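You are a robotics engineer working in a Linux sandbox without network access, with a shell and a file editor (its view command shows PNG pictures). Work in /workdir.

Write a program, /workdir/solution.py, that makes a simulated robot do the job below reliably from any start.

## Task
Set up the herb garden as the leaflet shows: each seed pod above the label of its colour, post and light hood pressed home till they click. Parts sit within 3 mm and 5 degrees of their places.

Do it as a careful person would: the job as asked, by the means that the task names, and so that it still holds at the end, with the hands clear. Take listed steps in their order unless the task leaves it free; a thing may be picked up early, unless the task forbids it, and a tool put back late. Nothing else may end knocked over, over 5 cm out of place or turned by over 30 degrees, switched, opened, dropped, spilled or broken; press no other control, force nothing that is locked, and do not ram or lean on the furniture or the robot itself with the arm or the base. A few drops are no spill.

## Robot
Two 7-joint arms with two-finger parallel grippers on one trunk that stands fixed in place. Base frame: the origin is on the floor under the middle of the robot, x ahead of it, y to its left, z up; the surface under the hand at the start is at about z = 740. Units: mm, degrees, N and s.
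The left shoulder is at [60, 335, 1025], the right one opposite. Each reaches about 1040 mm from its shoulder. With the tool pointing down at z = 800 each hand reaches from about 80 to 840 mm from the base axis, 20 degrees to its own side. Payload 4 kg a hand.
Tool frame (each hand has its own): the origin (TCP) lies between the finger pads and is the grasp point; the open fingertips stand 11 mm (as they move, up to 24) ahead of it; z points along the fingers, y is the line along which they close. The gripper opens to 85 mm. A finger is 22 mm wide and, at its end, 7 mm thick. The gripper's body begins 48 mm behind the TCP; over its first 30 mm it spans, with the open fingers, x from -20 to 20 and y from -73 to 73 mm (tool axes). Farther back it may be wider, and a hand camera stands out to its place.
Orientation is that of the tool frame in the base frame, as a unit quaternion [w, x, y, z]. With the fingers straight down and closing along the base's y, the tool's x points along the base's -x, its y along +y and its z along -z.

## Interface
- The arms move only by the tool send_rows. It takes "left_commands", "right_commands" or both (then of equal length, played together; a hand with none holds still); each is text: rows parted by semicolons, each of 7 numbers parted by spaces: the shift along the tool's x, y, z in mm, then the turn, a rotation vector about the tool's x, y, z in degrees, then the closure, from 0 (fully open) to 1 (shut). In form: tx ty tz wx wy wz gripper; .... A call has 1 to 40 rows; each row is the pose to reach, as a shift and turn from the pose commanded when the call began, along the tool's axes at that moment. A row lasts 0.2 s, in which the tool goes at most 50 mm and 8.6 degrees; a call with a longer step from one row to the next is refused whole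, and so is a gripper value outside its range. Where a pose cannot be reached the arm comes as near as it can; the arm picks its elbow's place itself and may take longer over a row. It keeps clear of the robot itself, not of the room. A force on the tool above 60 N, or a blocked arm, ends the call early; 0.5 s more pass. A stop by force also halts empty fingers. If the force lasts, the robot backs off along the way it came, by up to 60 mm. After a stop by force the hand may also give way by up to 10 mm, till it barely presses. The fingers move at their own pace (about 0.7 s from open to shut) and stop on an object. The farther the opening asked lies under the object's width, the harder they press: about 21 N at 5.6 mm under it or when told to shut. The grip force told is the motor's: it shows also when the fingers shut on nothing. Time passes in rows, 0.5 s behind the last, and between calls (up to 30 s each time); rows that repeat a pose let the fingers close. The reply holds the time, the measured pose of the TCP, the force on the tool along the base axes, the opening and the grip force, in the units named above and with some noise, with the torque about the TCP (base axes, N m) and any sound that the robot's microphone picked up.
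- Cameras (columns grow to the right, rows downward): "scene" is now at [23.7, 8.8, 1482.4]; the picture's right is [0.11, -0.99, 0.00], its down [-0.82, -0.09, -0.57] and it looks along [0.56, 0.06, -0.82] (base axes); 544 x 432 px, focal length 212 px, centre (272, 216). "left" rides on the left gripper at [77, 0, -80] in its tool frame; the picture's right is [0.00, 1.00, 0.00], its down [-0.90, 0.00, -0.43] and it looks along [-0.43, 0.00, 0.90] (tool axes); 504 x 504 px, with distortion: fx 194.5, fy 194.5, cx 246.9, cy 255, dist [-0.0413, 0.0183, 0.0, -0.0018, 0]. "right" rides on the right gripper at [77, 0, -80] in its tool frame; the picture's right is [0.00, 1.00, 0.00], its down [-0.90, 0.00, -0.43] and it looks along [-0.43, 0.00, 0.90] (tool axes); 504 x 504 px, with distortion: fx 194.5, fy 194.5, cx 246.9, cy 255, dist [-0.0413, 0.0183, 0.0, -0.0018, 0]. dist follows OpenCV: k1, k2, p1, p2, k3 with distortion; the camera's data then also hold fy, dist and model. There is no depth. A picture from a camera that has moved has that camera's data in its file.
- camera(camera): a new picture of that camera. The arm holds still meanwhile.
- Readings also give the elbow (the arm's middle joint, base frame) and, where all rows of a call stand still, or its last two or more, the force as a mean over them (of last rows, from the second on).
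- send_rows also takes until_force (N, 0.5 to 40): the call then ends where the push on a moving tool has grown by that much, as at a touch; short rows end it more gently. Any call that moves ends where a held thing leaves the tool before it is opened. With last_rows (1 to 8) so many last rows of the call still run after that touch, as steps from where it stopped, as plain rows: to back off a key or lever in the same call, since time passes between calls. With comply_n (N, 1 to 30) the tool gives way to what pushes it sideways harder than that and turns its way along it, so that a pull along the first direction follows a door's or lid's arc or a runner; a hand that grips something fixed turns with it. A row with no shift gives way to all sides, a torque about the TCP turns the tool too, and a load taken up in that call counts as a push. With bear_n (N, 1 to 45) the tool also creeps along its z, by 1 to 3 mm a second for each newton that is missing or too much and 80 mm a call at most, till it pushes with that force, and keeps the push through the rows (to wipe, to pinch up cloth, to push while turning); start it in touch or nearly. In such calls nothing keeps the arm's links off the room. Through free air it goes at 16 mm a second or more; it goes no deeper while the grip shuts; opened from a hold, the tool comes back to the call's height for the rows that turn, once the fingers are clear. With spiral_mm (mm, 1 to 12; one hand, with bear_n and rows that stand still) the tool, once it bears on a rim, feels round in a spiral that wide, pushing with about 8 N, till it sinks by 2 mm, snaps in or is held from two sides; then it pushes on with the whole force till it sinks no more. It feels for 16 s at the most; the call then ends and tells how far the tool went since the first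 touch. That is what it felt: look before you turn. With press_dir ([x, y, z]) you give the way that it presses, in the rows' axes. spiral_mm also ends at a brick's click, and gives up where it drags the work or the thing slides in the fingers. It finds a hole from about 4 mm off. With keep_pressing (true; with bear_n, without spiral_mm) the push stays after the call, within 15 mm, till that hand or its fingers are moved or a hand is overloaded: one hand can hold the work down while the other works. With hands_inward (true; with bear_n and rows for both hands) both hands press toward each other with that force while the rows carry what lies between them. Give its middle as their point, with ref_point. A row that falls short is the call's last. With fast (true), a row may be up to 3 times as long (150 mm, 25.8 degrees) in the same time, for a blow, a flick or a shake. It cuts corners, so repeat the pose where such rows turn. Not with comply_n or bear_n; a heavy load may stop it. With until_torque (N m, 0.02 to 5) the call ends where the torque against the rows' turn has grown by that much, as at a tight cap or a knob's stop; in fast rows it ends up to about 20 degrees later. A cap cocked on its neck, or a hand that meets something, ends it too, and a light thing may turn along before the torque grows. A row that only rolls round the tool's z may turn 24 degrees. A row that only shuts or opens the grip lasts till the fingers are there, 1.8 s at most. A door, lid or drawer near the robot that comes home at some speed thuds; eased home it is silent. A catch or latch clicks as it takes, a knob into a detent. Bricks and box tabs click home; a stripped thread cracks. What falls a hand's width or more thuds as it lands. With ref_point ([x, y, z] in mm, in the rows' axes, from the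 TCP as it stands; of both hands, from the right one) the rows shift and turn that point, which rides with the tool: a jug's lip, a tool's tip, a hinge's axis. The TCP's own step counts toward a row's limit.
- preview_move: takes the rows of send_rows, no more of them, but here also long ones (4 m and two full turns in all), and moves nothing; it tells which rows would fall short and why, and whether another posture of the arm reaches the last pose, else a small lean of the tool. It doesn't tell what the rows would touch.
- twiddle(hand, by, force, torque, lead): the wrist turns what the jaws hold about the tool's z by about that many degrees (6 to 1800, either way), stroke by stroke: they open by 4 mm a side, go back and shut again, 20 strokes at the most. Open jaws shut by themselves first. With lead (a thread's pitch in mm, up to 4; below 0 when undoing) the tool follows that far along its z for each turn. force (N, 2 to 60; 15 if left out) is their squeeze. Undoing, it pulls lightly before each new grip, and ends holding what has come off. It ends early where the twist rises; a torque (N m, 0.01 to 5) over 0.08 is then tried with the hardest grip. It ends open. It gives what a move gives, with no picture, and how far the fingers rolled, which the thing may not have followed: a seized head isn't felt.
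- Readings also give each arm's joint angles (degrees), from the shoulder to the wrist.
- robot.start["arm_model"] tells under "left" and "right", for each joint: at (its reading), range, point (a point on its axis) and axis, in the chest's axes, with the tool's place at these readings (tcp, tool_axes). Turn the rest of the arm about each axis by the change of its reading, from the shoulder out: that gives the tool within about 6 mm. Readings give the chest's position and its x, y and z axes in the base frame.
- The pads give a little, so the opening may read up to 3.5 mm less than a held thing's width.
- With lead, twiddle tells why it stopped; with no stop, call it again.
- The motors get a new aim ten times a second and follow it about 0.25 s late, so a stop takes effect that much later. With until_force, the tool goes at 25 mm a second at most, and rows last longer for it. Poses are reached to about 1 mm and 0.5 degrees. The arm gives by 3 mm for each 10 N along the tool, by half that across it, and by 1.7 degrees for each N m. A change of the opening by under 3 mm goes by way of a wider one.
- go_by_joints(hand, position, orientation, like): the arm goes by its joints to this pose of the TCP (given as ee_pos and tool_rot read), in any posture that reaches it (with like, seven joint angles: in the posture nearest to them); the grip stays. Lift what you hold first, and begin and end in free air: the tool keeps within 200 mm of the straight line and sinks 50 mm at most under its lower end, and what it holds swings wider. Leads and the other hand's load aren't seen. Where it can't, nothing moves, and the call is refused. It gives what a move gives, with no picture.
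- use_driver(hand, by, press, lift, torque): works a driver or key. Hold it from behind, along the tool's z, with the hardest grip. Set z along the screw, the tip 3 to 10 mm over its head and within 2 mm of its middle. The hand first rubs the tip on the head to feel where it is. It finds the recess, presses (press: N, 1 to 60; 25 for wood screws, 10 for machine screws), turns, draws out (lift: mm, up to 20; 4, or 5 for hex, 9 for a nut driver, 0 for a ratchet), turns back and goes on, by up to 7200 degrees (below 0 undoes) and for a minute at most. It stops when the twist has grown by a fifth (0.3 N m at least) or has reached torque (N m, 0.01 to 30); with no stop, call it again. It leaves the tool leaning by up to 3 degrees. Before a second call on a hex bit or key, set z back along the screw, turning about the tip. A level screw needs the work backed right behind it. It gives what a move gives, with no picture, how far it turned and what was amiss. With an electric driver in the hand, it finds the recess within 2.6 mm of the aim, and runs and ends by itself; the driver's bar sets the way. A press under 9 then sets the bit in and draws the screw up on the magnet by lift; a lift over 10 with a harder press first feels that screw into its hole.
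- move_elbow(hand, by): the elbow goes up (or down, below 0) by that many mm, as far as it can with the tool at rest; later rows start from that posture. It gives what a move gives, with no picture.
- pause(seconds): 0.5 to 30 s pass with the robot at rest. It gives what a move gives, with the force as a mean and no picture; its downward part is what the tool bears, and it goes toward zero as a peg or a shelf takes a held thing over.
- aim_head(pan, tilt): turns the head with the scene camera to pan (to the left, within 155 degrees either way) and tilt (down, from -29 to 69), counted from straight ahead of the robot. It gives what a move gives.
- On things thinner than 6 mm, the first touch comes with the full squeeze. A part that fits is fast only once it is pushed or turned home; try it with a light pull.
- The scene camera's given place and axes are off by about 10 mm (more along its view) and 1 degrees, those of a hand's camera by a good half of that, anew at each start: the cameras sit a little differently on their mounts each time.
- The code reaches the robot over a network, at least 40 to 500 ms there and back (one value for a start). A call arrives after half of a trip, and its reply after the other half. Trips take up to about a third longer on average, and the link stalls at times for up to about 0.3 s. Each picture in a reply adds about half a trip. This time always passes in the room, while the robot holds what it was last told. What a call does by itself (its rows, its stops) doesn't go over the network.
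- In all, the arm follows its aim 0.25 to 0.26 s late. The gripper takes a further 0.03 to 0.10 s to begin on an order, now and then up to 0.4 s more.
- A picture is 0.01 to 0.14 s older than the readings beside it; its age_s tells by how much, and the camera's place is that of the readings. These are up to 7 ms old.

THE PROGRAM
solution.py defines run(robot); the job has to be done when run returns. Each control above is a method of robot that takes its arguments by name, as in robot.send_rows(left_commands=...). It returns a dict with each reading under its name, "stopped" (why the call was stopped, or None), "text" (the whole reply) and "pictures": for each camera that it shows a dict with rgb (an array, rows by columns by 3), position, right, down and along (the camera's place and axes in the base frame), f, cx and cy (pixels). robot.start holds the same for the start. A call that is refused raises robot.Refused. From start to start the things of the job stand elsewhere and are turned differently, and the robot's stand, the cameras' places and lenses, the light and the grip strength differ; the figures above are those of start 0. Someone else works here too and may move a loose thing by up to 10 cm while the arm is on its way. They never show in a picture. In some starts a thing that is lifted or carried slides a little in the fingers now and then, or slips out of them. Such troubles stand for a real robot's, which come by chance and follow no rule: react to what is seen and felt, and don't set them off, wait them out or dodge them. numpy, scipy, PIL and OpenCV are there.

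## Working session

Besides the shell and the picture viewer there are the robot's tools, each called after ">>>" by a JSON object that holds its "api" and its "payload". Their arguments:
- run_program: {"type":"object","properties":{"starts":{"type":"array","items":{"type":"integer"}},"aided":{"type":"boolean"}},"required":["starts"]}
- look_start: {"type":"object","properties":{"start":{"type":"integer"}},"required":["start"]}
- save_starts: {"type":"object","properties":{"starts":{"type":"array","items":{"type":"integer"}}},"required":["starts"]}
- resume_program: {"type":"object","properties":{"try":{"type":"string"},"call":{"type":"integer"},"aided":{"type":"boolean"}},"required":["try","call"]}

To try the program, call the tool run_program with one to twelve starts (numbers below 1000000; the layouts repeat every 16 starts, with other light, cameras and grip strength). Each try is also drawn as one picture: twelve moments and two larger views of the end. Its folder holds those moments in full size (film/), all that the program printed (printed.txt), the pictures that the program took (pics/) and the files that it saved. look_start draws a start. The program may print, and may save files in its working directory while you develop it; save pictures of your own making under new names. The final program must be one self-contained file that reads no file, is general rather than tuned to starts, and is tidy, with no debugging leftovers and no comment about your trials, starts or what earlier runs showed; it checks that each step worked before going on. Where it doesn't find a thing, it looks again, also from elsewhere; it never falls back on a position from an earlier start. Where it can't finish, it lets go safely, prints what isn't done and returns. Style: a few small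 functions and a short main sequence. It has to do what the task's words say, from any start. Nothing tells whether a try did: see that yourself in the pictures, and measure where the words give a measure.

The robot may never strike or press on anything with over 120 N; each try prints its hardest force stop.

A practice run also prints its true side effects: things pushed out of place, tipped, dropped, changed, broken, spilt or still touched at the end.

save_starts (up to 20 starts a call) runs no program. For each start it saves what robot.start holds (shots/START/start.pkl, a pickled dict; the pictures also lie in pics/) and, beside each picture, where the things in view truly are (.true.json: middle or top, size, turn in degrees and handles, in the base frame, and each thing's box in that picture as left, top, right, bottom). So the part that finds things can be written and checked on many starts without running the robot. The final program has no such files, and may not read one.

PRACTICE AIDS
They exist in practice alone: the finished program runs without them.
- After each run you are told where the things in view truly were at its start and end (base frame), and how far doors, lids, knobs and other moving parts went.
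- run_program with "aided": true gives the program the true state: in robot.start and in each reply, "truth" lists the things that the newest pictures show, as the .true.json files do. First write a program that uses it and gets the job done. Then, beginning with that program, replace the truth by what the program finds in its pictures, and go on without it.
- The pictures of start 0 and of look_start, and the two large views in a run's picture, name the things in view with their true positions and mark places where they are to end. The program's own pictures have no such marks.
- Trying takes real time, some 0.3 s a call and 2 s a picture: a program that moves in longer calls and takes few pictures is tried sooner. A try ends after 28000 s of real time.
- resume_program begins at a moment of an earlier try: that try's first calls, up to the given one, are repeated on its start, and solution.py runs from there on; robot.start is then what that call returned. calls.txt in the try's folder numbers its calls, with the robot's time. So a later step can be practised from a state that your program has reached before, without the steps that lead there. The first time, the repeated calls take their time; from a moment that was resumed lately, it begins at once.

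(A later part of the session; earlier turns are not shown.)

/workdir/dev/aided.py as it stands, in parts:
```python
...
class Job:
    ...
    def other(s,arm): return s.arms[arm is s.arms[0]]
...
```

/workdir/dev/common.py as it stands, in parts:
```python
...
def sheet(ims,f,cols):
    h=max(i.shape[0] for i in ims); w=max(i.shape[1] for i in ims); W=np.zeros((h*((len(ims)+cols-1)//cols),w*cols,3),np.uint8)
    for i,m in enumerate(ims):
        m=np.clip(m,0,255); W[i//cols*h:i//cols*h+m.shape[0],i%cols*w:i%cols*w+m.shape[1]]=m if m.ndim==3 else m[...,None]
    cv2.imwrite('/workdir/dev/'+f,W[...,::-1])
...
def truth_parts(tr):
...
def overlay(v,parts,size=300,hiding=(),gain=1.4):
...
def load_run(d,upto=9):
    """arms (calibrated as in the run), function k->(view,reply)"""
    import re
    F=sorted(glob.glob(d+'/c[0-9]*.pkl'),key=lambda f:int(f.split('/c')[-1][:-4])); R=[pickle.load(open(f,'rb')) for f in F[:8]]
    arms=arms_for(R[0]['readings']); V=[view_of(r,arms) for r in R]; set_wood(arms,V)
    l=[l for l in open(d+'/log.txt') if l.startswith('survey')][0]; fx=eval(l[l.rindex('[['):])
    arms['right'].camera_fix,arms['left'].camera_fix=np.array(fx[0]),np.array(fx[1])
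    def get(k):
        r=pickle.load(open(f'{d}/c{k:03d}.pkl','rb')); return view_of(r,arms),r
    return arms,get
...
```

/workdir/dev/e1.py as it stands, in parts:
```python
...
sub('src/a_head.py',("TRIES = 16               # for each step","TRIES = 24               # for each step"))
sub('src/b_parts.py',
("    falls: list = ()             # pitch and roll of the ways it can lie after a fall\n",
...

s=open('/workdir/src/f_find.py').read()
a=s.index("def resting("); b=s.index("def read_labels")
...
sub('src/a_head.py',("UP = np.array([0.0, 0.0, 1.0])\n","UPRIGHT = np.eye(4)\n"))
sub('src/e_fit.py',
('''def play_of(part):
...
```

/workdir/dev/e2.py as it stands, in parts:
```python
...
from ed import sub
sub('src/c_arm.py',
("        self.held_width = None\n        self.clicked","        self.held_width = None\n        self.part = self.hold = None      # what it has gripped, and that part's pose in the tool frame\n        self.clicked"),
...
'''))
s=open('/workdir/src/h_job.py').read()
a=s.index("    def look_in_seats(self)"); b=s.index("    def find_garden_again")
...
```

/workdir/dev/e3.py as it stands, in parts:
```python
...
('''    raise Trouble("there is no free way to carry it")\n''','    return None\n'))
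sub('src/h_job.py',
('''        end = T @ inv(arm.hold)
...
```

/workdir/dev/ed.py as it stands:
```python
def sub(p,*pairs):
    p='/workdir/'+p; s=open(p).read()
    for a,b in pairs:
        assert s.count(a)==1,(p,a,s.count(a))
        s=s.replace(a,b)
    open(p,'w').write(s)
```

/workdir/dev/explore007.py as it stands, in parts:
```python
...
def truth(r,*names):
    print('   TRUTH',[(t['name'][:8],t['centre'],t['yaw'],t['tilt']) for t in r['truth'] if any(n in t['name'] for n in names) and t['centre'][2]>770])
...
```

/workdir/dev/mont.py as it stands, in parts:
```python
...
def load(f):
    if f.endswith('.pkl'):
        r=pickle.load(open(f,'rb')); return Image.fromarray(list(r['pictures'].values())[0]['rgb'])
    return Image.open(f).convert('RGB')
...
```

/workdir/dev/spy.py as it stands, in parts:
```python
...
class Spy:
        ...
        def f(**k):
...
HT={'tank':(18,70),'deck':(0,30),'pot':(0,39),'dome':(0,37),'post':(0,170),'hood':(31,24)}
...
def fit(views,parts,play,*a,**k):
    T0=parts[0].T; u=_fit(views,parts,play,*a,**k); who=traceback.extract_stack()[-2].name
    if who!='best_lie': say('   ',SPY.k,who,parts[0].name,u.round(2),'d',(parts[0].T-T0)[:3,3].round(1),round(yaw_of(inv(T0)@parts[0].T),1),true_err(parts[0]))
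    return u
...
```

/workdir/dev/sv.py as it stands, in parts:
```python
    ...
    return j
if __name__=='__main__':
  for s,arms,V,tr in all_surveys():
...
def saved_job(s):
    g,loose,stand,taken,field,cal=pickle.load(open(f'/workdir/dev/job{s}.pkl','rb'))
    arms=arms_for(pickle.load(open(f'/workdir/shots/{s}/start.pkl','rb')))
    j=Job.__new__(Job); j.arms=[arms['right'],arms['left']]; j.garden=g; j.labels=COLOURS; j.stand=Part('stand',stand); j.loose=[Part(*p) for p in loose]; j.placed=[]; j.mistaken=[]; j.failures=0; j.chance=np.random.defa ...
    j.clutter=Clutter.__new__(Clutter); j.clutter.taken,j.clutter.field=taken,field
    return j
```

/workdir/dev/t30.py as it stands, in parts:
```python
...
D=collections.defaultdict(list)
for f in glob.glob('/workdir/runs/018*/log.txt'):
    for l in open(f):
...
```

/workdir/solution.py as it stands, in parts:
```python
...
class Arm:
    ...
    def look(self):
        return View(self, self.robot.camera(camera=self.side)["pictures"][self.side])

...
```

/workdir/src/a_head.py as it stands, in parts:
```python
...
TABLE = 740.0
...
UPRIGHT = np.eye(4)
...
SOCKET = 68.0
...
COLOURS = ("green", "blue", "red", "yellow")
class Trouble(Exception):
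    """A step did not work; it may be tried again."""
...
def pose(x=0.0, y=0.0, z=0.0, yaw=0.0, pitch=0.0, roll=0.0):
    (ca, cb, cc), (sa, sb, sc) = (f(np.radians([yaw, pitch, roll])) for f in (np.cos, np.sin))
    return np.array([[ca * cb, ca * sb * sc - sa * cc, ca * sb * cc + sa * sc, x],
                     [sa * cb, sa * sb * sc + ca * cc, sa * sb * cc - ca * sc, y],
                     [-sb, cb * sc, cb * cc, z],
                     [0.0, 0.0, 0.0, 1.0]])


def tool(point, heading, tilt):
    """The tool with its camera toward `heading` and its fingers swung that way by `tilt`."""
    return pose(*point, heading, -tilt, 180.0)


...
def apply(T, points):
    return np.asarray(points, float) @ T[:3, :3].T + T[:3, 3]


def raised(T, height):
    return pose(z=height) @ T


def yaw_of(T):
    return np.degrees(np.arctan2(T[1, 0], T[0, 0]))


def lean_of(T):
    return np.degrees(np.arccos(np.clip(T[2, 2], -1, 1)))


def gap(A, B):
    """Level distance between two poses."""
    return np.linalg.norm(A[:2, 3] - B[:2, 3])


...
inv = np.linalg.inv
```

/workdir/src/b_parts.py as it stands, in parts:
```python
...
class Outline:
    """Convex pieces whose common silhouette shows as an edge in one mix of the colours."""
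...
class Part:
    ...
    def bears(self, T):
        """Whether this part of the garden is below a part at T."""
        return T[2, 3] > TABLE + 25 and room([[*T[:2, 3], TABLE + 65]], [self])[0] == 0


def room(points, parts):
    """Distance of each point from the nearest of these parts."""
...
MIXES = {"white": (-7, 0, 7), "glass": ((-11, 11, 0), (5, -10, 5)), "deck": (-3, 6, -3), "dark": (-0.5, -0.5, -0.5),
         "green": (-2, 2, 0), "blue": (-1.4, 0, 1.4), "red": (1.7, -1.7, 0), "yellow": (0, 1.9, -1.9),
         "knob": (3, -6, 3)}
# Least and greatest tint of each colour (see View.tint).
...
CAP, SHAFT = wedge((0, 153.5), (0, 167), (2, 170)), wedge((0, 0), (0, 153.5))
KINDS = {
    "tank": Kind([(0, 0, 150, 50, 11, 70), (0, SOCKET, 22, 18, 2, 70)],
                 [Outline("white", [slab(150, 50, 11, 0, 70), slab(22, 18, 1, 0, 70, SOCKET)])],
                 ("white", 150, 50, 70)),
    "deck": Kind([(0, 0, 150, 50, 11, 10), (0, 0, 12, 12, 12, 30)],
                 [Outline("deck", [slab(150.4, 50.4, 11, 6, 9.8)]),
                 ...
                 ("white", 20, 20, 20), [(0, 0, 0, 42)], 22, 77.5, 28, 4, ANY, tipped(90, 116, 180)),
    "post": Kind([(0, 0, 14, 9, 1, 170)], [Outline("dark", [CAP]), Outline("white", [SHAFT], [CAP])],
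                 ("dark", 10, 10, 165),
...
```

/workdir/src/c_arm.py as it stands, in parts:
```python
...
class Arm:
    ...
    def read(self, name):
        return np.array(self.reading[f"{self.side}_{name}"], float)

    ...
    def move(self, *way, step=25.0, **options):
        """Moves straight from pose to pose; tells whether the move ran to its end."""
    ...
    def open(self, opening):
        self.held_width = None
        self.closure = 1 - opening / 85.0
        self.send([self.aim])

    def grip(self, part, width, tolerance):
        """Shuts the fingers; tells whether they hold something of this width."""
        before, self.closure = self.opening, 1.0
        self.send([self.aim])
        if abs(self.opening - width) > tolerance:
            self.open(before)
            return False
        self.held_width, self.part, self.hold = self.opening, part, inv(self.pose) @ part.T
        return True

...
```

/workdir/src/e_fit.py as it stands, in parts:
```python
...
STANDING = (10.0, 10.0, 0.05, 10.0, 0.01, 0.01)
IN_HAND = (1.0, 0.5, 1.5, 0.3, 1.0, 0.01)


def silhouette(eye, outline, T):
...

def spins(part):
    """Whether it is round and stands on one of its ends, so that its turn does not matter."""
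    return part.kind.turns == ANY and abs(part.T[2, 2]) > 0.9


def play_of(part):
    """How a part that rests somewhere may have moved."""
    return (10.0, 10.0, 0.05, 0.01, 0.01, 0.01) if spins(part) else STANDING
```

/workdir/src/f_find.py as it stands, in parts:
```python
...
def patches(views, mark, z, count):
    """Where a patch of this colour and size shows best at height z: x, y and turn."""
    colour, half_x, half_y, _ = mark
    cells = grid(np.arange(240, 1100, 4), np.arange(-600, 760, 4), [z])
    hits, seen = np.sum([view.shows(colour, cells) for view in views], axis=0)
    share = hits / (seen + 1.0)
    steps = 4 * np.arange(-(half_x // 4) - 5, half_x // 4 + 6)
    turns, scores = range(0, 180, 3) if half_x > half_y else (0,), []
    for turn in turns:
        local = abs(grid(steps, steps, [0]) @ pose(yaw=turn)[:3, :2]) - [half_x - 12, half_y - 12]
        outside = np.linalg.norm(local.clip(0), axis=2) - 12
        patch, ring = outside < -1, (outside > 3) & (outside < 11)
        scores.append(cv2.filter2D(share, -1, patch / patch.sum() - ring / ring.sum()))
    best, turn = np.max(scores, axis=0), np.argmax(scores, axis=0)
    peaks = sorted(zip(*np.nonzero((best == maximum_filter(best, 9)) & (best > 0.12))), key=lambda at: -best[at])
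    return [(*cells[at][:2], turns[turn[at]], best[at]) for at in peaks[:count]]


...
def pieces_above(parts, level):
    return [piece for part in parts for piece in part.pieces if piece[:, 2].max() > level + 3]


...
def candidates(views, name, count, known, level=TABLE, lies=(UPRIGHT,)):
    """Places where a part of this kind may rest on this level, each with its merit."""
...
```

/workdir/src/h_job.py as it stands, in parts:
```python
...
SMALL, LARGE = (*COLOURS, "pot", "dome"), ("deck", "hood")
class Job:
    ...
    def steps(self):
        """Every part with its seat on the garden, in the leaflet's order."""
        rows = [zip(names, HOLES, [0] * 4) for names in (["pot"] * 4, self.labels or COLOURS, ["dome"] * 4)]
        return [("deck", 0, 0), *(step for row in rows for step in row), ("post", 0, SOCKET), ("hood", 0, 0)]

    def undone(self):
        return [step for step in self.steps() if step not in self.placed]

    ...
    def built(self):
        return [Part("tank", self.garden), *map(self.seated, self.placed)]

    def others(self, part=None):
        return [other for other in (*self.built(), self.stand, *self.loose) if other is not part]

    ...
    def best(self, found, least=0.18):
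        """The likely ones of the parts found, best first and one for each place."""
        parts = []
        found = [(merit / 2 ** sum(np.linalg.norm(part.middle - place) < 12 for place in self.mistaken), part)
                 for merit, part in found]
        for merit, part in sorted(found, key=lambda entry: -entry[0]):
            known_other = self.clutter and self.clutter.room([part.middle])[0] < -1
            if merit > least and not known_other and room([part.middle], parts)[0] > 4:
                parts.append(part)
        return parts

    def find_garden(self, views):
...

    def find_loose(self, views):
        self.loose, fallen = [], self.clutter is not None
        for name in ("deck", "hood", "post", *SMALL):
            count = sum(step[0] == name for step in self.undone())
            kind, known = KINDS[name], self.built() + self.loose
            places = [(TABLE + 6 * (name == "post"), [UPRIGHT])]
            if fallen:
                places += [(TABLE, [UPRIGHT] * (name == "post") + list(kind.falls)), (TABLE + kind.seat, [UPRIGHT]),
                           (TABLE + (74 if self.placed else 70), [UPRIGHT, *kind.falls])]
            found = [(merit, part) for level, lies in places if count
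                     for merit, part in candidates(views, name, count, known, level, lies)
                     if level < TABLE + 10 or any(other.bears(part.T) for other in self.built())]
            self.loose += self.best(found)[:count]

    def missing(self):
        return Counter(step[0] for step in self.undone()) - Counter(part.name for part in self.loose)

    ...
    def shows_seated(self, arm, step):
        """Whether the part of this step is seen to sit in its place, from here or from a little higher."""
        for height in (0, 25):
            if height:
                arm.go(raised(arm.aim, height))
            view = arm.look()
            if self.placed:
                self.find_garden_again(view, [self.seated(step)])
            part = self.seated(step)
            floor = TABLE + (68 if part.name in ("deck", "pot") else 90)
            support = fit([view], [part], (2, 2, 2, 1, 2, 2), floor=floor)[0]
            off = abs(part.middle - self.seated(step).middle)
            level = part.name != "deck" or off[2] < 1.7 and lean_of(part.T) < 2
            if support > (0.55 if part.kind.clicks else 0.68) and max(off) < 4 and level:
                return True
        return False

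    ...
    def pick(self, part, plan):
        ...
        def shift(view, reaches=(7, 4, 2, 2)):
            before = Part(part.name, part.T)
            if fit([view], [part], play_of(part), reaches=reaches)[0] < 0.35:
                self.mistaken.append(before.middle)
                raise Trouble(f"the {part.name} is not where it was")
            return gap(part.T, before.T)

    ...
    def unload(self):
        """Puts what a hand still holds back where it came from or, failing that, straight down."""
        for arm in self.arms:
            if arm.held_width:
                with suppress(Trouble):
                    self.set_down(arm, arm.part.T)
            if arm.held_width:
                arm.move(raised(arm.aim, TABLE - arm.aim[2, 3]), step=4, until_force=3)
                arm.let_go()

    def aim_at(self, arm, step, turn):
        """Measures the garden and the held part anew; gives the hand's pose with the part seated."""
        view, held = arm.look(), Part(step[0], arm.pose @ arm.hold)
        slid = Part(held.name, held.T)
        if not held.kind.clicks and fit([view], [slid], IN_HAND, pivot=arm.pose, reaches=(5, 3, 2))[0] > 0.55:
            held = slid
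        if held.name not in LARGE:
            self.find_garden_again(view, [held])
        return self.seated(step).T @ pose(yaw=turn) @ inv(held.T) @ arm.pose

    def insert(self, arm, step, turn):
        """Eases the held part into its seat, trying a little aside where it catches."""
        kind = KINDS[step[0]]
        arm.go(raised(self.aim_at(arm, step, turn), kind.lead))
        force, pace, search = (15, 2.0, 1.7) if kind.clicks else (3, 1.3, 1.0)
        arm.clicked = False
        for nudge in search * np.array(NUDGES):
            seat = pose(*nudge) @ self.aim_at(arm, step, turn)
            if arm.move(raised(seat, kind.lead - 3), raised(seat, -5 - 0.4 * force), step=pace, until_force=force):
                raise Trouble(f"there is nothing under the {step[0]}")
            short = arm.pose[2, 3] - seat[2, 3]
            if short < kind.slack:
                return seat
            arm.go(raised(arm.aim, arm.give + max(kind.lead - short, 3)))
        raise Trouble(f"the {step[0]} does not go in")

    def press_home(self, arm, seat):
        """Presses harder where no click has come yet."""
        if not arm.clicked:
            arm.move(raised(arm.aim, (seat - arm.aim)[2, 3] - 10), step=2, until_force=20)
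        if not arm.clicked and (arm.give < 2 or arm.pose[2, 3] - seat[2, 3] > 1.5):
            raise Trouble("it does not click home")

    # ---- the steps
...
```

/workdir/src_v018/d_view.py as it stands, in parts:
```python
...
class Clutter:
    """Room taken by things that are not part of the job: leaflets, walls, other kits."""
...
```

```bash
cd /workdir/dev; cat > rs.py <<'E'
"""offline re-survey: job_at(rundir, call) -> job, views, truth"""
from sv import *
import re
def calls(d): return sorted(int(f.split('/c')[-1][:-4]) for f in glob.glob(d+'/c[0-9]*.pkl'))
def surveys(d): return [int(l.split()[1]) for l in open(d+'/log.txt') if l.startswith('survey')]
def job_at(d,call):
    arms,get=load_run(d); C=[k for k in calls(d) if get(k)[1]['where'][-1]=='survey' and k<=call]
    cache=d+'/job0.pkl'; j=saved_job(32); j.arms=[arms['right'],arms['left']]; j.surveys=2
    if not os.path.exists(cache):
        V=[get(k)[0] for k in C[:8]]; j.clutter=j.garden=None; j.find_garden(V); j.find_loose(V); j.homes={p.name:p.T for p in j.loose}
        j.stand=Part('stand',raised(j.homes['post'],-6)); c=Clutter(V,pieces_above(j.others(),TABLE)); pickle.dump((j.homes,c.taken,np.float32(c.field)),open(cache,'wb'))
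    j.clutter=Clutter.__new__(Clutter); j.homes,j.clutter.taken,j.clutter.field=pickle.load(open(cache,'rb')); j.stand=Part('stand',raised(j.homes['post'],-6))
    L=open(d+'/log.txt').read().split('\n'); i=[n for n,l in enumerate(L) if l.startswith(f'survey {call} ')][0]
    m=re.search(r'\[ *(-?[\d.]+) +(-?[\d.]+) *\] (-?\d+)',L[i]); j.garden=pose(float(m[1]),float(m[2]),TABLE,float(m[3]))
    st=[eval(l[5:l.index(')')+1]) for l in L[:i] if l.startswith('STEP')]; j.placed=j.steps()[:j.steps().index(st[-1])] if st else []
    R=[get(k) for k in C[-8:]]; tr={}
    for v,r in R:
        for t in r.get('truth') or []: tr[t['name'],tuple(t['centre'])]=t
    return j,[v for v,r in R],list(tr.values())
def short(t): w=t['name'].split(); return w[0] if w[-1]=='pod' else w[-1]
def centre(p): c,h=HT.get(p.name,(0,47)); return apply(p.T,[0,c,h/2])
if __name__=='__main__':
    d=glob.glob('/workdir/runs/'+sys.argv[1].replace('_','_start'))[0]; j,V,tr=job_at(d,int(sys.argv[2])); names=sys.argv[3:]
    j.find_garden(V); b=j.best
    def best(found,*a):
        found=list(found)
        if found and found[0][1].name in names:
            for m,p in sorted(found,key=lambda e:-e[0])[:5]: print('  ',p.name,round(m,2),centre(p),int(lean_of(p.T)))
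        return b(found,*a)
    j.best=best; t=time.time(); j.find_loose(V); print(round(time.time()-t),[(short(t),t['centre'],t['yaw'],t['tilt']) for t in tr if short(t) in names])
E
python3 rs.py 019_89 205 post; python3 rs.py 019_89 163 post;  python3 -c "
from rs import *
print(surveys('/workdir/runs/018_start74'))"
```

```text
   post 0.34 [812.1 -20.2 750.4] 90
   post 0.33 [805.6 -20.2 750.4] 89
   post 0.32 [807.5 -32.5 749. ] 90
   post 0.3 [805.6  28.6 750.4] 90
   post 0.3 [805.7  48.5 750.4] 89
39 [('post', [579.0, -313.0, 831.0], -89.0, 0)]
   post 0.39 [ 580.3 -313.3  831. ] 0
   post 0.32 [ 578.5 -314.1  825. ] 0
   post 0.32 [807.4 -72.7 749. ] 90
   post 0.31 [805.5 -20.2 750.4] 89
   post 0.3 [805.5  -1.6 750.4] 90
38 [('post', [579.0, -313.0, 831.0], -89.0, 0)]
[20, 94, 123, 218, 265, 301, 325, 372, 419, 565, 611, 631, 651, 676, 700, 724]
```

```bash
cd /workdir; cat > dev/e4.py <<'E'
import sys; sys.path.insert(0,'/workdir/dev')
from ed import sub
s=open('/workdir/src/h_job.py').read()
a=s.index("    def find_loose(self"); b=s.index("    def missing(self")
s=s[:a]+'''    def resting_places(self, name):
        """The levels on which a loose part may rest, each with the ways it may lie there."""
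        kind, places = KINDS[name], [(TABLE + 6 * (name == "post"), [UPRIGHT])]
        if self.clutter:         # work has begun, so it may have fallen
            places += [(TABLE, [UPRIGHT] * (name == "post") + list(kind.falls)), (TABLE + kind.seat, [UPRIGHT]),
                       (TABLE + (74 if self.placed else 70), [UPRIGHT, *kind.falls])]
        return places

    def find_loose(self, views):
        """Keeps the parts that are seen where they were, and searches for the others."""
        self.loose = [part for part in self.loose if self.clutter and fit(views, [part], play_of(part))[0] > 0.65]
        for name in ("deck", "hood", "post", *SMALL):
            if count := self.missing()[name]:
                found = [(merit, part) for level, lies in self.resting_places(name)
                         for merit, part in candidates(views, name, count, self.built() + self.loose, level, lies)
                         if level < TABLE + 10 or any(other.bears(part.T) for other in self.built())]
                self.loose += self.best(found)[:count]

'''+s[b:]
open('/workdir/src/h_job.py','w').write(s)
sub('src/h_job.py',
("known_other = self.clutter and self.clutter.room([part.middle])[0] < -1","known_other = self.clutter and np.median(self.clutter.room(part.body)) < 4"),
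("""                self.mistaken.append(before.middle)
""","""                self.mistaken.append(before.middle)
                self.loose.remove(part)
"""),
("""            if arm.move(raised(seat, kind.lead - 3), raised(seat, -5 - 0.4 * force), step=pace, until_force=force):
                raise Trouble(f"there is nothing under the {step[0]}")
            short = arm.pose[2, 3] - seat[2, 3]
            if short < kind.slack:
""","""            arm.move(raised(seat, kind.lead - 3), raised(seat, -5 - 0.4 * force), step=pace, until_force=force)
            short = arm.pose[2, 3] - seat[2, 3]
            if short < -5 and arm.give < 0.5 and not arm.clicked:
                raise Trouble(f"there is nothing under the {step[0]}")
            if short < kind.slack or kind.clicks and arm.clicked:
"""),
("        arm.clicked = False\n        for nudge","        for nudge"),
("""            if arm.held_width:
                with suppress(Trouble):""","""            if arm.held_width and not arm.clicked:
                with suppress(Trouble):"""),
("""        if not arm.clicked and (arm.give < 2 or arm.pose[2, 3] - seat[2, 3] > 1.5):
            raise Trouble("it does not click home")""","""        if not arm.clicked and (arm.give < 2 or arm.pose[2, 3] - seat[2, 3] > 1.5):
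            raise Trouble("it does not click home")
        arm.clicked = True"""))
sub('src/c_arm.py',("        self.held_width, self.part, self.hold = self.opening, part, inv(self.pose) @ part.T\n",
"        self.held_width, self.part, self.hold, self.clicked = self.opening, part, inv(self.pose) @ part.T, False\n"))
sub('dev/rs.py',("j.find_garden(V); j.find_loose(V); j.homes={p.name:p.T for p in j.loose}","j.loose=[]; j.find_garden(V); j.find_loose(V); j.homes={p.name:p.T for p in j.loose}"),
("pickle.dump((j.homes,c.taken","pickle.dump(([(p.name,p.T) for p in j.loose],c.taken"),
("j.homes,j.clutter.taken,j.clutter.field=pickle.load(open(cache,'rb'));","H,j.clutter.taken,j.clutter.field=pickle.load(open(cache,'rb')); j.homes=dict(H); j.loose=[Part(*h) for h in H];"),
("    R=[get(k)","    j.loose=[p for p in j.loose if any(s[0]==p.name for s in j.undone())]\n    R=[get(k)"))
E
python3 dev/e4.py; rm runs/*/job0.pkl; cd dev; cat > t33.py <<'E'
from rs import *
D=sorted(sum((glob.glob('/workdir/runs/'+p) for p in sys.argv[2:]),[]))[int(sys.argv[1])::2]
for d in D:
    last=None
    for c in surveys(d)[1:]:
        try: j,V,tr=job_at(d,c)
        except Exception as e: print(d[-11:],c,'ERR',repr(e)[:60]); break
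        T=[t for t in tr if short(t) in KINDS and short(t)!='tank' and t['name'].split()[0] not in('flower',)]
        sig=sorted((short(t),*np.round(np.array(t['centre'])/8)) for t in T)
        if sig==last: continue
        last=sig; M={}; b=j.best
        def best(found,*a):
            found=list(found); M.update({id(p):m for m,p in found}); r=b(found,*a)
            for p in r: M['2nd',p.name]=[round(M[id(q)],2).item() for q in r[:3]]
            return r
        j.best=best; t0=time.time(); j.find_garden(V); j.find_loose(V); out=[]
        seated=[j.seated(s) for s in j.placed]
        for t in T:
            near=[p for p in j.loose+seated if p.name==short(t) and np.linalg.norm(centre(p)-t['centre'])<8]
            if not near: out.append(f"MISS {short(t)} {t['centre']} tilt {t['tilt']}")
            elif id(near[0]) in M and (t['tilt']>2 or abs(lean_of(near[0].T)-t['tilt'])>10 or M[id(near[0])]<.4): out.append(f"{short(t)} {t['tilt']}/{lean_of(near[0].T):.0f} {M['2nd',near[0].name]}")
        for p in j.loose:
            if not any(p.name==short(t) and np.linalg.norm(centre(p)-t['centre'])<8 for t in T): out.append(f"FALSE {p.name} {centre(p).round()} {lean_of(p.T):.0f} m{M.get(id(p),9):.2f}")
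        if out: print(d[-11:],c,f'{time.time()-t0:.0f}s','; '.join(out),flush=True)
E
export OMP_NUM_THREADS=1; (timeout 560 python3 t33.py 0 '018*' '019*' > o0.txt 2>&1 &  timeout 560 python3 t33.py 1 '018*' '019*' > o1.txt 2>&1; wait); cat o0.txt o1.txt | cut -c1-220
```

```text
018_start68 73 24s deck 0/0 [0.93]; pot 83/83 [0.59, 0.34, 0.3]
018_start72 69 7s pot 83/83 [0.41, 0.35]
018_start76 101 25s pot 180/180 [0.78]; pot 0/0 [0.78]
018_start76 176 21s pot 83/83 [0.64, 0.29]; pot 0/0 [0.64, 0.29]; pot 0/0 [0.64, 0.29]
Traceback (most recent call last):
  File "/workdir/dev/t33.py", line 21, in <module>
    elif id(near[0]) in M and (t['tilt']>2 or abs(lean_of(near[0].T)-t['tilt'])>10 or M[id(near[0])]<.4): out.append(f"{short(t)} {t['tilt']}/{lean_of(near[0].T):.0f} {M['2nd',near[0].name]}")
                                                                                                                                                                        ~^^^^^^^^^^^^^^^^^^^^
KeyError: ('2nd', 'pot')
018_start69 104 25s pot 0/0 [0.62, 0.37, 0.31]; pot 83/83 [0.62, 0.37, 0.31]; pot 0/0 [0.62, 0.37, 0.31]
Traceback (most recent call last):
  File "/workdir/dev/t33.py", line 21, in <module>
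    elif id(near[0]) in M and (t['tilt']>2 or abs(lean_of(near[0].T)-t['tilt'])>10 or M[id(near[0])]<.4): out.append(f"{short(t)} {t['tilt']}/{lean_of(near[0].T):.0f} {M['2nd',near[0].name]}")
                                                                                                                                                                        ~^^^^^^^^^^^^^^^^^^^^
KeyError: ('2nd', 'pot')
```

```bash
cd /workdir/dev; python3 - <<'E'
s=open('t33.py').read()
a=s.index("        def best("); b=s.index("        j.best=best")
s=s[:a]+'''        def best(found,*a):
            found=list(found)
            for m,p in found: p.m=m
            r=b(found,*a)
            for p in r: p.rivals=[f"{q.m:.2f}/{fit(V,[Part(q.name,q.T)],STANDING,reaches=(2,))[0]:.2f}"+('' if q is p else f"@{centre(q).round()}{lean_of(q.T):.0f}") for q in r[:2]]
            return r
'''+s[b:]
s=s.replace("id(near[0]) in M","hasattr(near[0],'m')").replace("M[id(near[0])]<.4","near[0].m<.4").replace("{M['2nd',near[0].name]}","{' '.join(near[0].rivals)}").replace("M.get(id(p),9)","getattr(p,'m',9)")
open('t33.py','w').write(s)
E
export OMP_NUM_THREADS=1; (timeout 570 python3 t33.py 0 '018*' '019*' > o0.txt 2>&1 &  timeout 570 python3 t33.py 1 '018*' '019*' > o1.txt 2>&1; wait); cat o0.txt o1.txt | cut -c1-200 | sed 's/_start/_/; s/\. / /g'
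```

```text
018_68 73 18s pot 83/83 0.59/0.73 0.34/0.47@[ 629 -596  758.]180
018_72 69 4s pot 83/83 0.41/0.42 0.35/0.50@[ 754 -593  760.]83
018_76 101 23s pot 180/180 0.78/0.98
018_76 176 25s pot 83/83 0.64/0.73 0.29/0.43@[ 755 -543  760.]83
018_76 271 7s red 90/90 0.66/0.73
018_76 399 9s dome 180/180 0.67/0.87 0.31/0.40@[233 444 758.]0
018_78 84 25s pot 180/180 0.68/0.80 0.33/0.51@[ 708 -545  760.]83
018_78 112 22s pot 180/180 0.69/0.78 0.22/0.34@[ 706 -541  759.]0; post 0/0 0.36/0.45
018_78 150 21s pot 83/83 0.63/0.78 0.26/0.41@[ 708 -541  760.]83
018_78 213 24s pot 83/83 0.67/0.82 0.31/0.49@[ 707 -543  760.]83; post 0/0 0.39/0.50
018_78 291 20s post 0/0 0.37/0.47
018_78 338 25s post 0/0 0.39/0.56
018_78 402 23s yellow 90/90 0.53/0.70
018_78 432 26s MISS yellow [312.0, 400.0, 1010.0] tilt 79; post 0/0 0.35/0.43; yellow 90/90 0.66/0.77
018_78 462 24s MISS yellow [314.0, 400.0, 1007.0] tilt 69; yellow 90/90 0.66/0.81
018_78 522 25s MISS yellow [316.0, 399.0, 1005.0] tilt 60; post 0/0 0.38/0.49; yellow 90/90 0.68/0.89
018_78 552 25s MISS yellow [315.0, 400.0, 1007.0] tilt 70; MISS yellow [314.0, 400.0, 1007.0] tilt 70; yellow 90/90 0.72/0.85
018_69 104 19s pot 83/83 0.62/0.75 0.37/0.51@[ 632 -597  758.]180
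018_69 393 27s dome 116/116 0.74/0.90 0.23/0.36@[560 -19 835.]90
018_69 485 25s dome 115/116 0.63/0.82 0.21/0.36@[623   4 835.]90
018_74 265 25s MISS pot [399.0, -56.0, 824.0] tilt 18; FALSE pot [ 630 -600  758.] 180 m0.36
018_74 325 6s MISS pot [399.0, -56.0, 824.0] tilt 18
018_74 372 25s MISS pot [399.0, -56.0, 824.0] tilt 18
018_74 419 28s MISS pot [399.0, -56.0, 824.0] tilt 18; red 90/90 0.55/0.69
018_74 611 19s post 90/90 0.69/0.86 0.19/0.30@[ 685 -478  825.]0
018_77 249 3s MISS blue [533.0, 43.0, 814.0] tilt 0
018_77 317 21s MISS dome [542.0, 109.0, 840.0] tilt 15; FALSE dome [601  -3 835.] 90 m0.21
018_77 415 5s MISS dome [540.0, 103.0, 840.0] tilt 15; FALSE dome [600  -7 835.] 90 m0.21
018_77 473 6s dome 90/90 0.65/0.72 0.22/0.37@[600  -3 835.]90
018_79 125 24s MISS pot [442.0, -138.0, 826.0] tilt 44; FALSE pot [ 448 -128  833.] 0 m0.40
018_79 153 6s MISS pot [437.0, -133.0, 826.0] tilt 44; FALSE pot [ 702 -610  759.] 0 m0.35
018_79 279 5s MISS pot [435.0, -129.0, 825.0] tilt 42; FALSE pot [ 701 -609  759.] 0 m0.35
018_79 353 6s MISS pot [435.0, -129.0, 825.0] tilt 39; FALSE pot [ 438 -123  832.] 180 m0.32
019_87 199 21s post 0/0 0.39/0.56 0.19/0.27@[ 684 -517  825.]0
019_89 163 22s post 0/0 0.39/0.58
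019_89 205 23s post 0/0 0.27/0.35 0.20/0.26@[ 689 -447  831.]0
019_89 321 17s post 0/0 0.38/0.58
```

```bash
cd /workdir/dev; cat > t34.py <<'E'
from rs import *
j,V,tr=job_at('/workdir/runs/019_start89',205); p=[q for q in j.loose if q.name=='post'][0]; print(p.T[:3,3],yaw_of(p.T),[t for t in tr if short(t)=='post'][0]['yaw'])
print(fit(V,[p],STANDING),yaw_of(p.T),[fit([v],[Part('post',p.T)],np.full(6,.01),reaches=(2,))[0].round(2) for v in V])
sheet([overlay(v,[p],330) for v in V[:4]],'a.png',4)
E
python3 t34.py
```

```text
[ 580.2 -313.5  746. ] -88.3809170334244 -89.0
[0.5] -89.4622304523558 [np.float64(0.0), np.float64(0.38), np.float64(0.59), np.float64(0.59), np.float64(0.27), np.float64(0.0), np.float64(0.0), np.float64(0.0)]
```

View /workdir/dev/a.png

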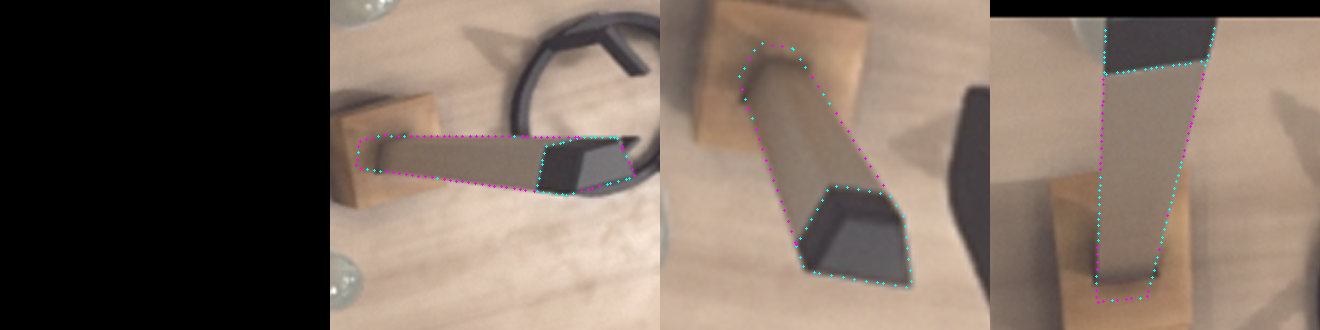

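```bash
cd /workdir/dev; cat > t35.py <<'E'
from rs import *
import collections
shaft=KINDS['post'].outlines[1]; MIXES['shaded']=(MIXES['white'],MIXES['dark'])
R=collections.defaultdict(list)
for d in sorted(glob.glob('/workdir/runs/019*')):
    arms,get=load_run(d); L=[l.split() for l in open(d+'/log.txt')]
    ks=sorted({(int(l[0]),l[1]) for l in L if len(l)>3 and l[2]=='post' and l[1]=='shift'})
    V=[get(k)[0] for k in calls(d)[:8]]
    for what,views,tr in [('far',V,sum((get(k)[1]['truth'] for k in calls(d)[:8]),[]))]+[(f'near{i}',[get(k)[0]],get(k)[1]['truth']) for i,(k,_) in enumerate(ks[:2])]:
        p=[q for q in truth_parts(tr) if q.name=='post']
        if not p: continue
        for mix in ('white','shaded'):
            shaft.mix=mix; q=Part('post',pose(1,-1,0)@p[0].T); u=fit(views,[q],STANDING)[0]
            R[what,mix].append([u,gap(q.T,p[0].T),abs(yaw_of(inv(p[0].T)@q.T))])
for k in sorted(R): a=np.array(R[k]); print(k,len(a),'sup min/mean',a[:,0].min().round(2),a[:,0].mean().round(2),'err mean/max',a[:,1].mean().round(2),a[:,1].max().round(2),'yaw',a[:,2].mean().round(1),a[:,2].max().round(1))
E
python3 t35.py
```

```text
('far', 'shaded') 12 sup min/mean 0.68 0.76 err mean/max 1.29 1.57 yaw 0.6 1.4
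('far', 'white') 12 sup min/mean 0.53 0.61 err mean/max 1.31 1.61 yaw 0.5 1.3
('near0', 'shaded') 12 sup min/mean 0.72 0.84 err mean/max 0.79 1.33 yaw 0.4 0.9
('near0', 'white') 12 sup min/mean 0.68 0.79 err mean/max 0.79 1.33 yaw 0.3 1.0
('near1', 'shaded') 12 sup min/mean 0.77 0.84 err mean/max 0.72 1.18 yaw 0.2 0.6
('near1', 'white') 12 sup min/mean 0.63 0.73 err mean/max 0.72 1.19 yaw 0.3 0.7
```

```bash
cd /workdir; python3 - <<'E'
import sys; sys.path.insert(0,'/workdir/dev')
from ed import sub
sub('src/b_parts.py',('Outline("white", [SHAFT], [CAP])','Outline("shaded", [SHAFT], [CAP])'),
('"knob": (3, -6, 3)}','"knob": (3, -6, 3), "shaded": ((-7, 0, 7), (-0.5, -0.5, -0.5))}'))
sub('src/f_find.py',("np.arange(-600, 760, 4)","np.arange(-520, 760, 4)"))
E
cd dev; cat > t36.py <<'E'
from rs import *
import collections
R=collections.defaultdict(list); rng=np.random.default_rng(0); ims=[]
SLID=eval(sys.argv[1]); RE=eval(sys.argv[2])
for d in sorted(glob.glob('/workdir/runs/019*')):
    arms,get=load_run(d); L=[l.split() for l in open(d+'/log.txt')]; name=None; seen=collections.Counter()
    steps=[(int(l[-1]),l[1][2:-2]) for l in L if l and l[0]=='STEP']
    for k in calls(d):
        v,r=get(k)
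        if r['where'][-1]!='aim_at': continue
        c,name=[s for s in steps if s[0]<k][-1]; g='pod' if name in COLOURS else name; seen[g]+=1
        if seen[g]>2: continue
        P=[p for p in truth_parts(r['truth']) if p.name==name and np.linalg.norm(p.middle-v.tool[:3,3])<130]
        if not P: continue
        p=min(P,key=lambda p:gap(p.T,v.tool)); pt=[0,SOCKET*(name=='hood'),0]
        if p.raw['tilt']>1: continue
        def err(q): E=inv(p.T)@q.T; return [np.linalg.norm((apply(q.T,pt)-apply(p.T,pt))[:2]),abs(apply(q.T,pt)-apply(p.T,pt))[2],lean_of(E),abs(yaw_of(E))*(g in('deck','hood','post'))]
        q=Part(name,p.T); u=fit([v],[q],IN_HAND,pivot=v.tool,reaches=(5,3,2))[0]; R[g,'near'].append([u,*err(q)])
        if g in('post','hood') and seen[g]==1 and len(ims)<8: ims.append(overlay(v,[q],300))
        for i in range(3):
            S=v.tool@pose(rng.normal(0,1),0,0,0,rng.normal(0,3.5))@inv(v.tool); T=raised(S@p.T,rng.uniform(0,6))@pose(yaw=rng.normal(0,3.5)*(g=='deck'))
            q=Part(name,T); u0=fit([v],[q],IN_HAND,pivot=v.tool,reaches=(5,3,2))[0]; R[g,'slid-near'].append([u0,*err(q)])
            w=Part(name,T); u=fit([v],[w],SLID if g=='deck' else (*SLID[:3],.01,SLID[4],.01),pivot=v.tool,reaches=RE)[0]; R[g,'slid-far'].append([u,*err(w)])
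for k in sorted(R): a=np.array(R[k]); print(k,len(a),'sup10/50',np.percentile(a[:,0],[10,50]).round(2).tolist(),'med',np.median(a[:,1:],0),'90%',np.percentile(a[:,1:],90,axis=0))
sheet(ims,'a.png',4)
E
python3 t36.py "(3,.5,5,4,4,2)" "(14,10,6,4,2,2)"
```

```text
('deck', 'near') 24 sup10/50 [0.81, 0.86] med [1.  0.3 0.2 0.2] 90% [1.9 0.5 0.4 0.4]
('deck', 'slid-far') 72 sup10/50 [0.83, 0.87] med [1.1 0.3 0.2 0.2] 90% [2.  0.5 0.4 0.4]
('deck', 'slid-near') 72 sup10/50 [0.1, 0.59] med [1.2 0.8 1.1 0.4] 90% [2.6 3.  2.8 5.7]
('dome', 'near') 24 sup10/50 [0.72, 0.85] med [1.1 0.7 0.4 0. ] 90% [1.8 1.3 0.8 0. ]
('dome', 'slid-far') 72 sup10/50 [0.51, 0.86] med [1.3 0.9 1.9 0. ] 90% [2.3 2.7 4.5 0. ]
('dome', 'slid-near') 72 sup10/50 [0.26, 0.79] med [1.3 1.4 2.2 0. ] 90% [3.1 4.7 5.4 0. ]
('hood', 'near') 18 sup10/50 [0.58, 0.7] med [0.6 1.  0.3 0.1] 90% [1.4 1.8 1.2 0.3]
('hood', 'slid-far') 54 sup10/50 [0.46, 0.63] med [0.9 2.2 1.  0. ] 90% [4.  5.3 3.7 0. ]
('hood', 'slid-near') 54 sup10/50 [0.18, 0.55] med [1.3 2.6 1.5 0.2] 90% [3.1 4.4 4.7 0.3]
('pod', 'near') 24 sup10/50 [0.35, 0.56] med [1.  0.4 0.1 0. ] 90% [1.5 1.1 0.4 0. ]
('pod', 'slid-far') 72 sup10/50 [0.49, 0.65] med [9.1 4.5 9.4 0. ] 90% [18.9 11.7 19.9  0. ]
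('pod', 'slid-near') 72 sup10/50 [0.14, 0.5] med [2.2 1.7 2.1 0. ] 90% [5.3 5.3 5.3 0. ]
('post', 'near') 24 sup10/50 [0.54, 0.77] med [2.3 0.4 0.7 0. ] 90% [3.6 0.8 1.2 0.1]
('post', 'slid-far') 72 sup10/50 [0.52, 0.73] med [6.9 1.3 1.8 0. ] 90% [13.4  3.4  4.7  0. ]
('post', 'slid-near') 72 sup10/50 [0.41, 0.68] med [5.6 1.9 2.2 0. ] 90% [17.6  5.3  5.5  0.1]
('pot', 'near') 24 sup10/50 [0.67, 0.83] med [0.9 0.5 0.2 0. ] 90% [1.9 1.7 0.8 0. ]
('pot', 'slid-far') 72 sup10/50 [0.66, 0.84] med [1.  0.4 1.2 0. ] 90% [2.2 2.  2.1 0. ]
('pot', 'slid-near') 72 sup10/50 [0.18, 0.69] med [1.2 0.7 1.5 0. ] 90% [3.9 5.  5.  0. ]
```

View /workdir/dev/a.png

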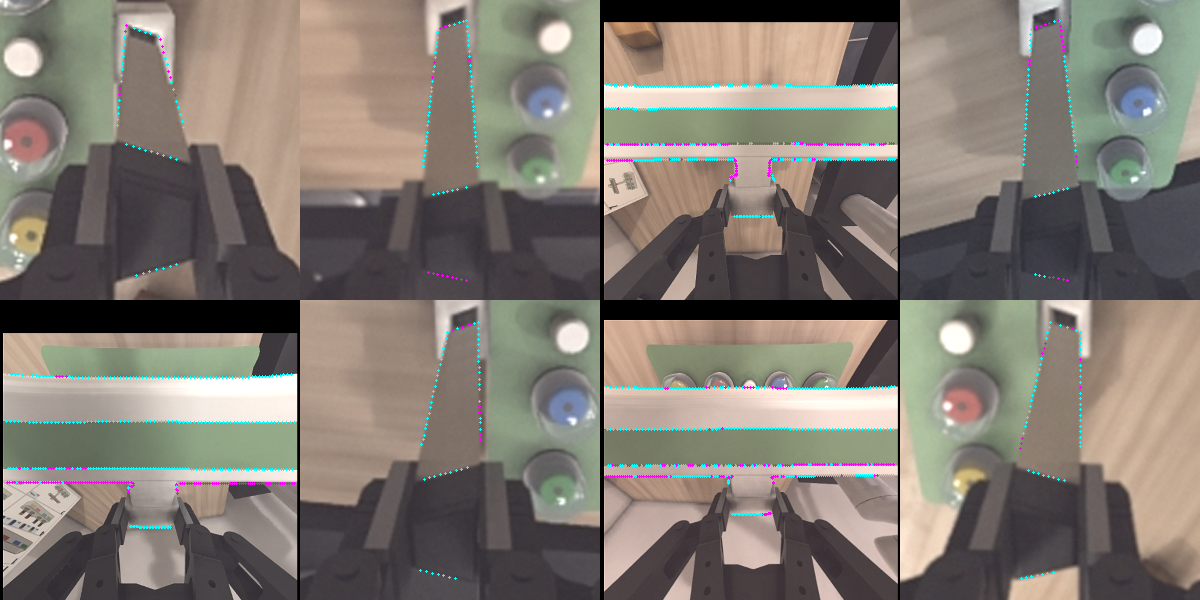

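```bash
cd /workdir; python3 - <<'E'
import sys; sys.path.insert(0,'/workdir/dev')
from ed import sub
sub('src/e_fit.py',("IN_HAND = (1.0, 0.5, 1.5, 0.3, 1.0, 0.01)\n","IN_HAND = (1.0, 0.5, 1.5, 0.3, 1.0, 0.01)\nSLID = (3.0, 0.5, 5.0, 4.0, 4.0, 1.5)\n"),
('''def spins(part):''','''def held_part(arm, view):
    """The part in the hand, followed in the picture if it is of a kind that shows well there."""
    name = arm.part.name
    for play, reaches in ((IN_HAND, (5, 3, 2)), (SLID, (14, 10, 6, 4, 2, 2))) * (name in ("deck", "pot", "dome")):
        part = Part(name, arm.pose @ arm.hold)
        if fit([view], [part], play, pivot=arm.pose, reaches=reaches)[0] > 0.68:
            return part
    return Part(name, arm.pose @ arm.hold)


def spins(part):'''))
sub('src/h_job.py',('''        view, held = arm.look(), Part(step[0], arm.pose @ arm.hold)
        slid = Part(held.name, held.T)
        if not held.kind.clicks and fit([view], [slid], IN_HAND, pivot=arm.pose, reaches=(5, 3, 2))[0] > 0.55:
            held = slid
''','''        view = arm.look()
        held = held_part(arm, view)
'''))
E
sh build.sh dev; cat dev/drop.py >> solution.py; echo "PLAN=lambda n:(1,.35) if n in SMALL else (0,0)" >> solution.py
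```

```text
1299 solution.py
```

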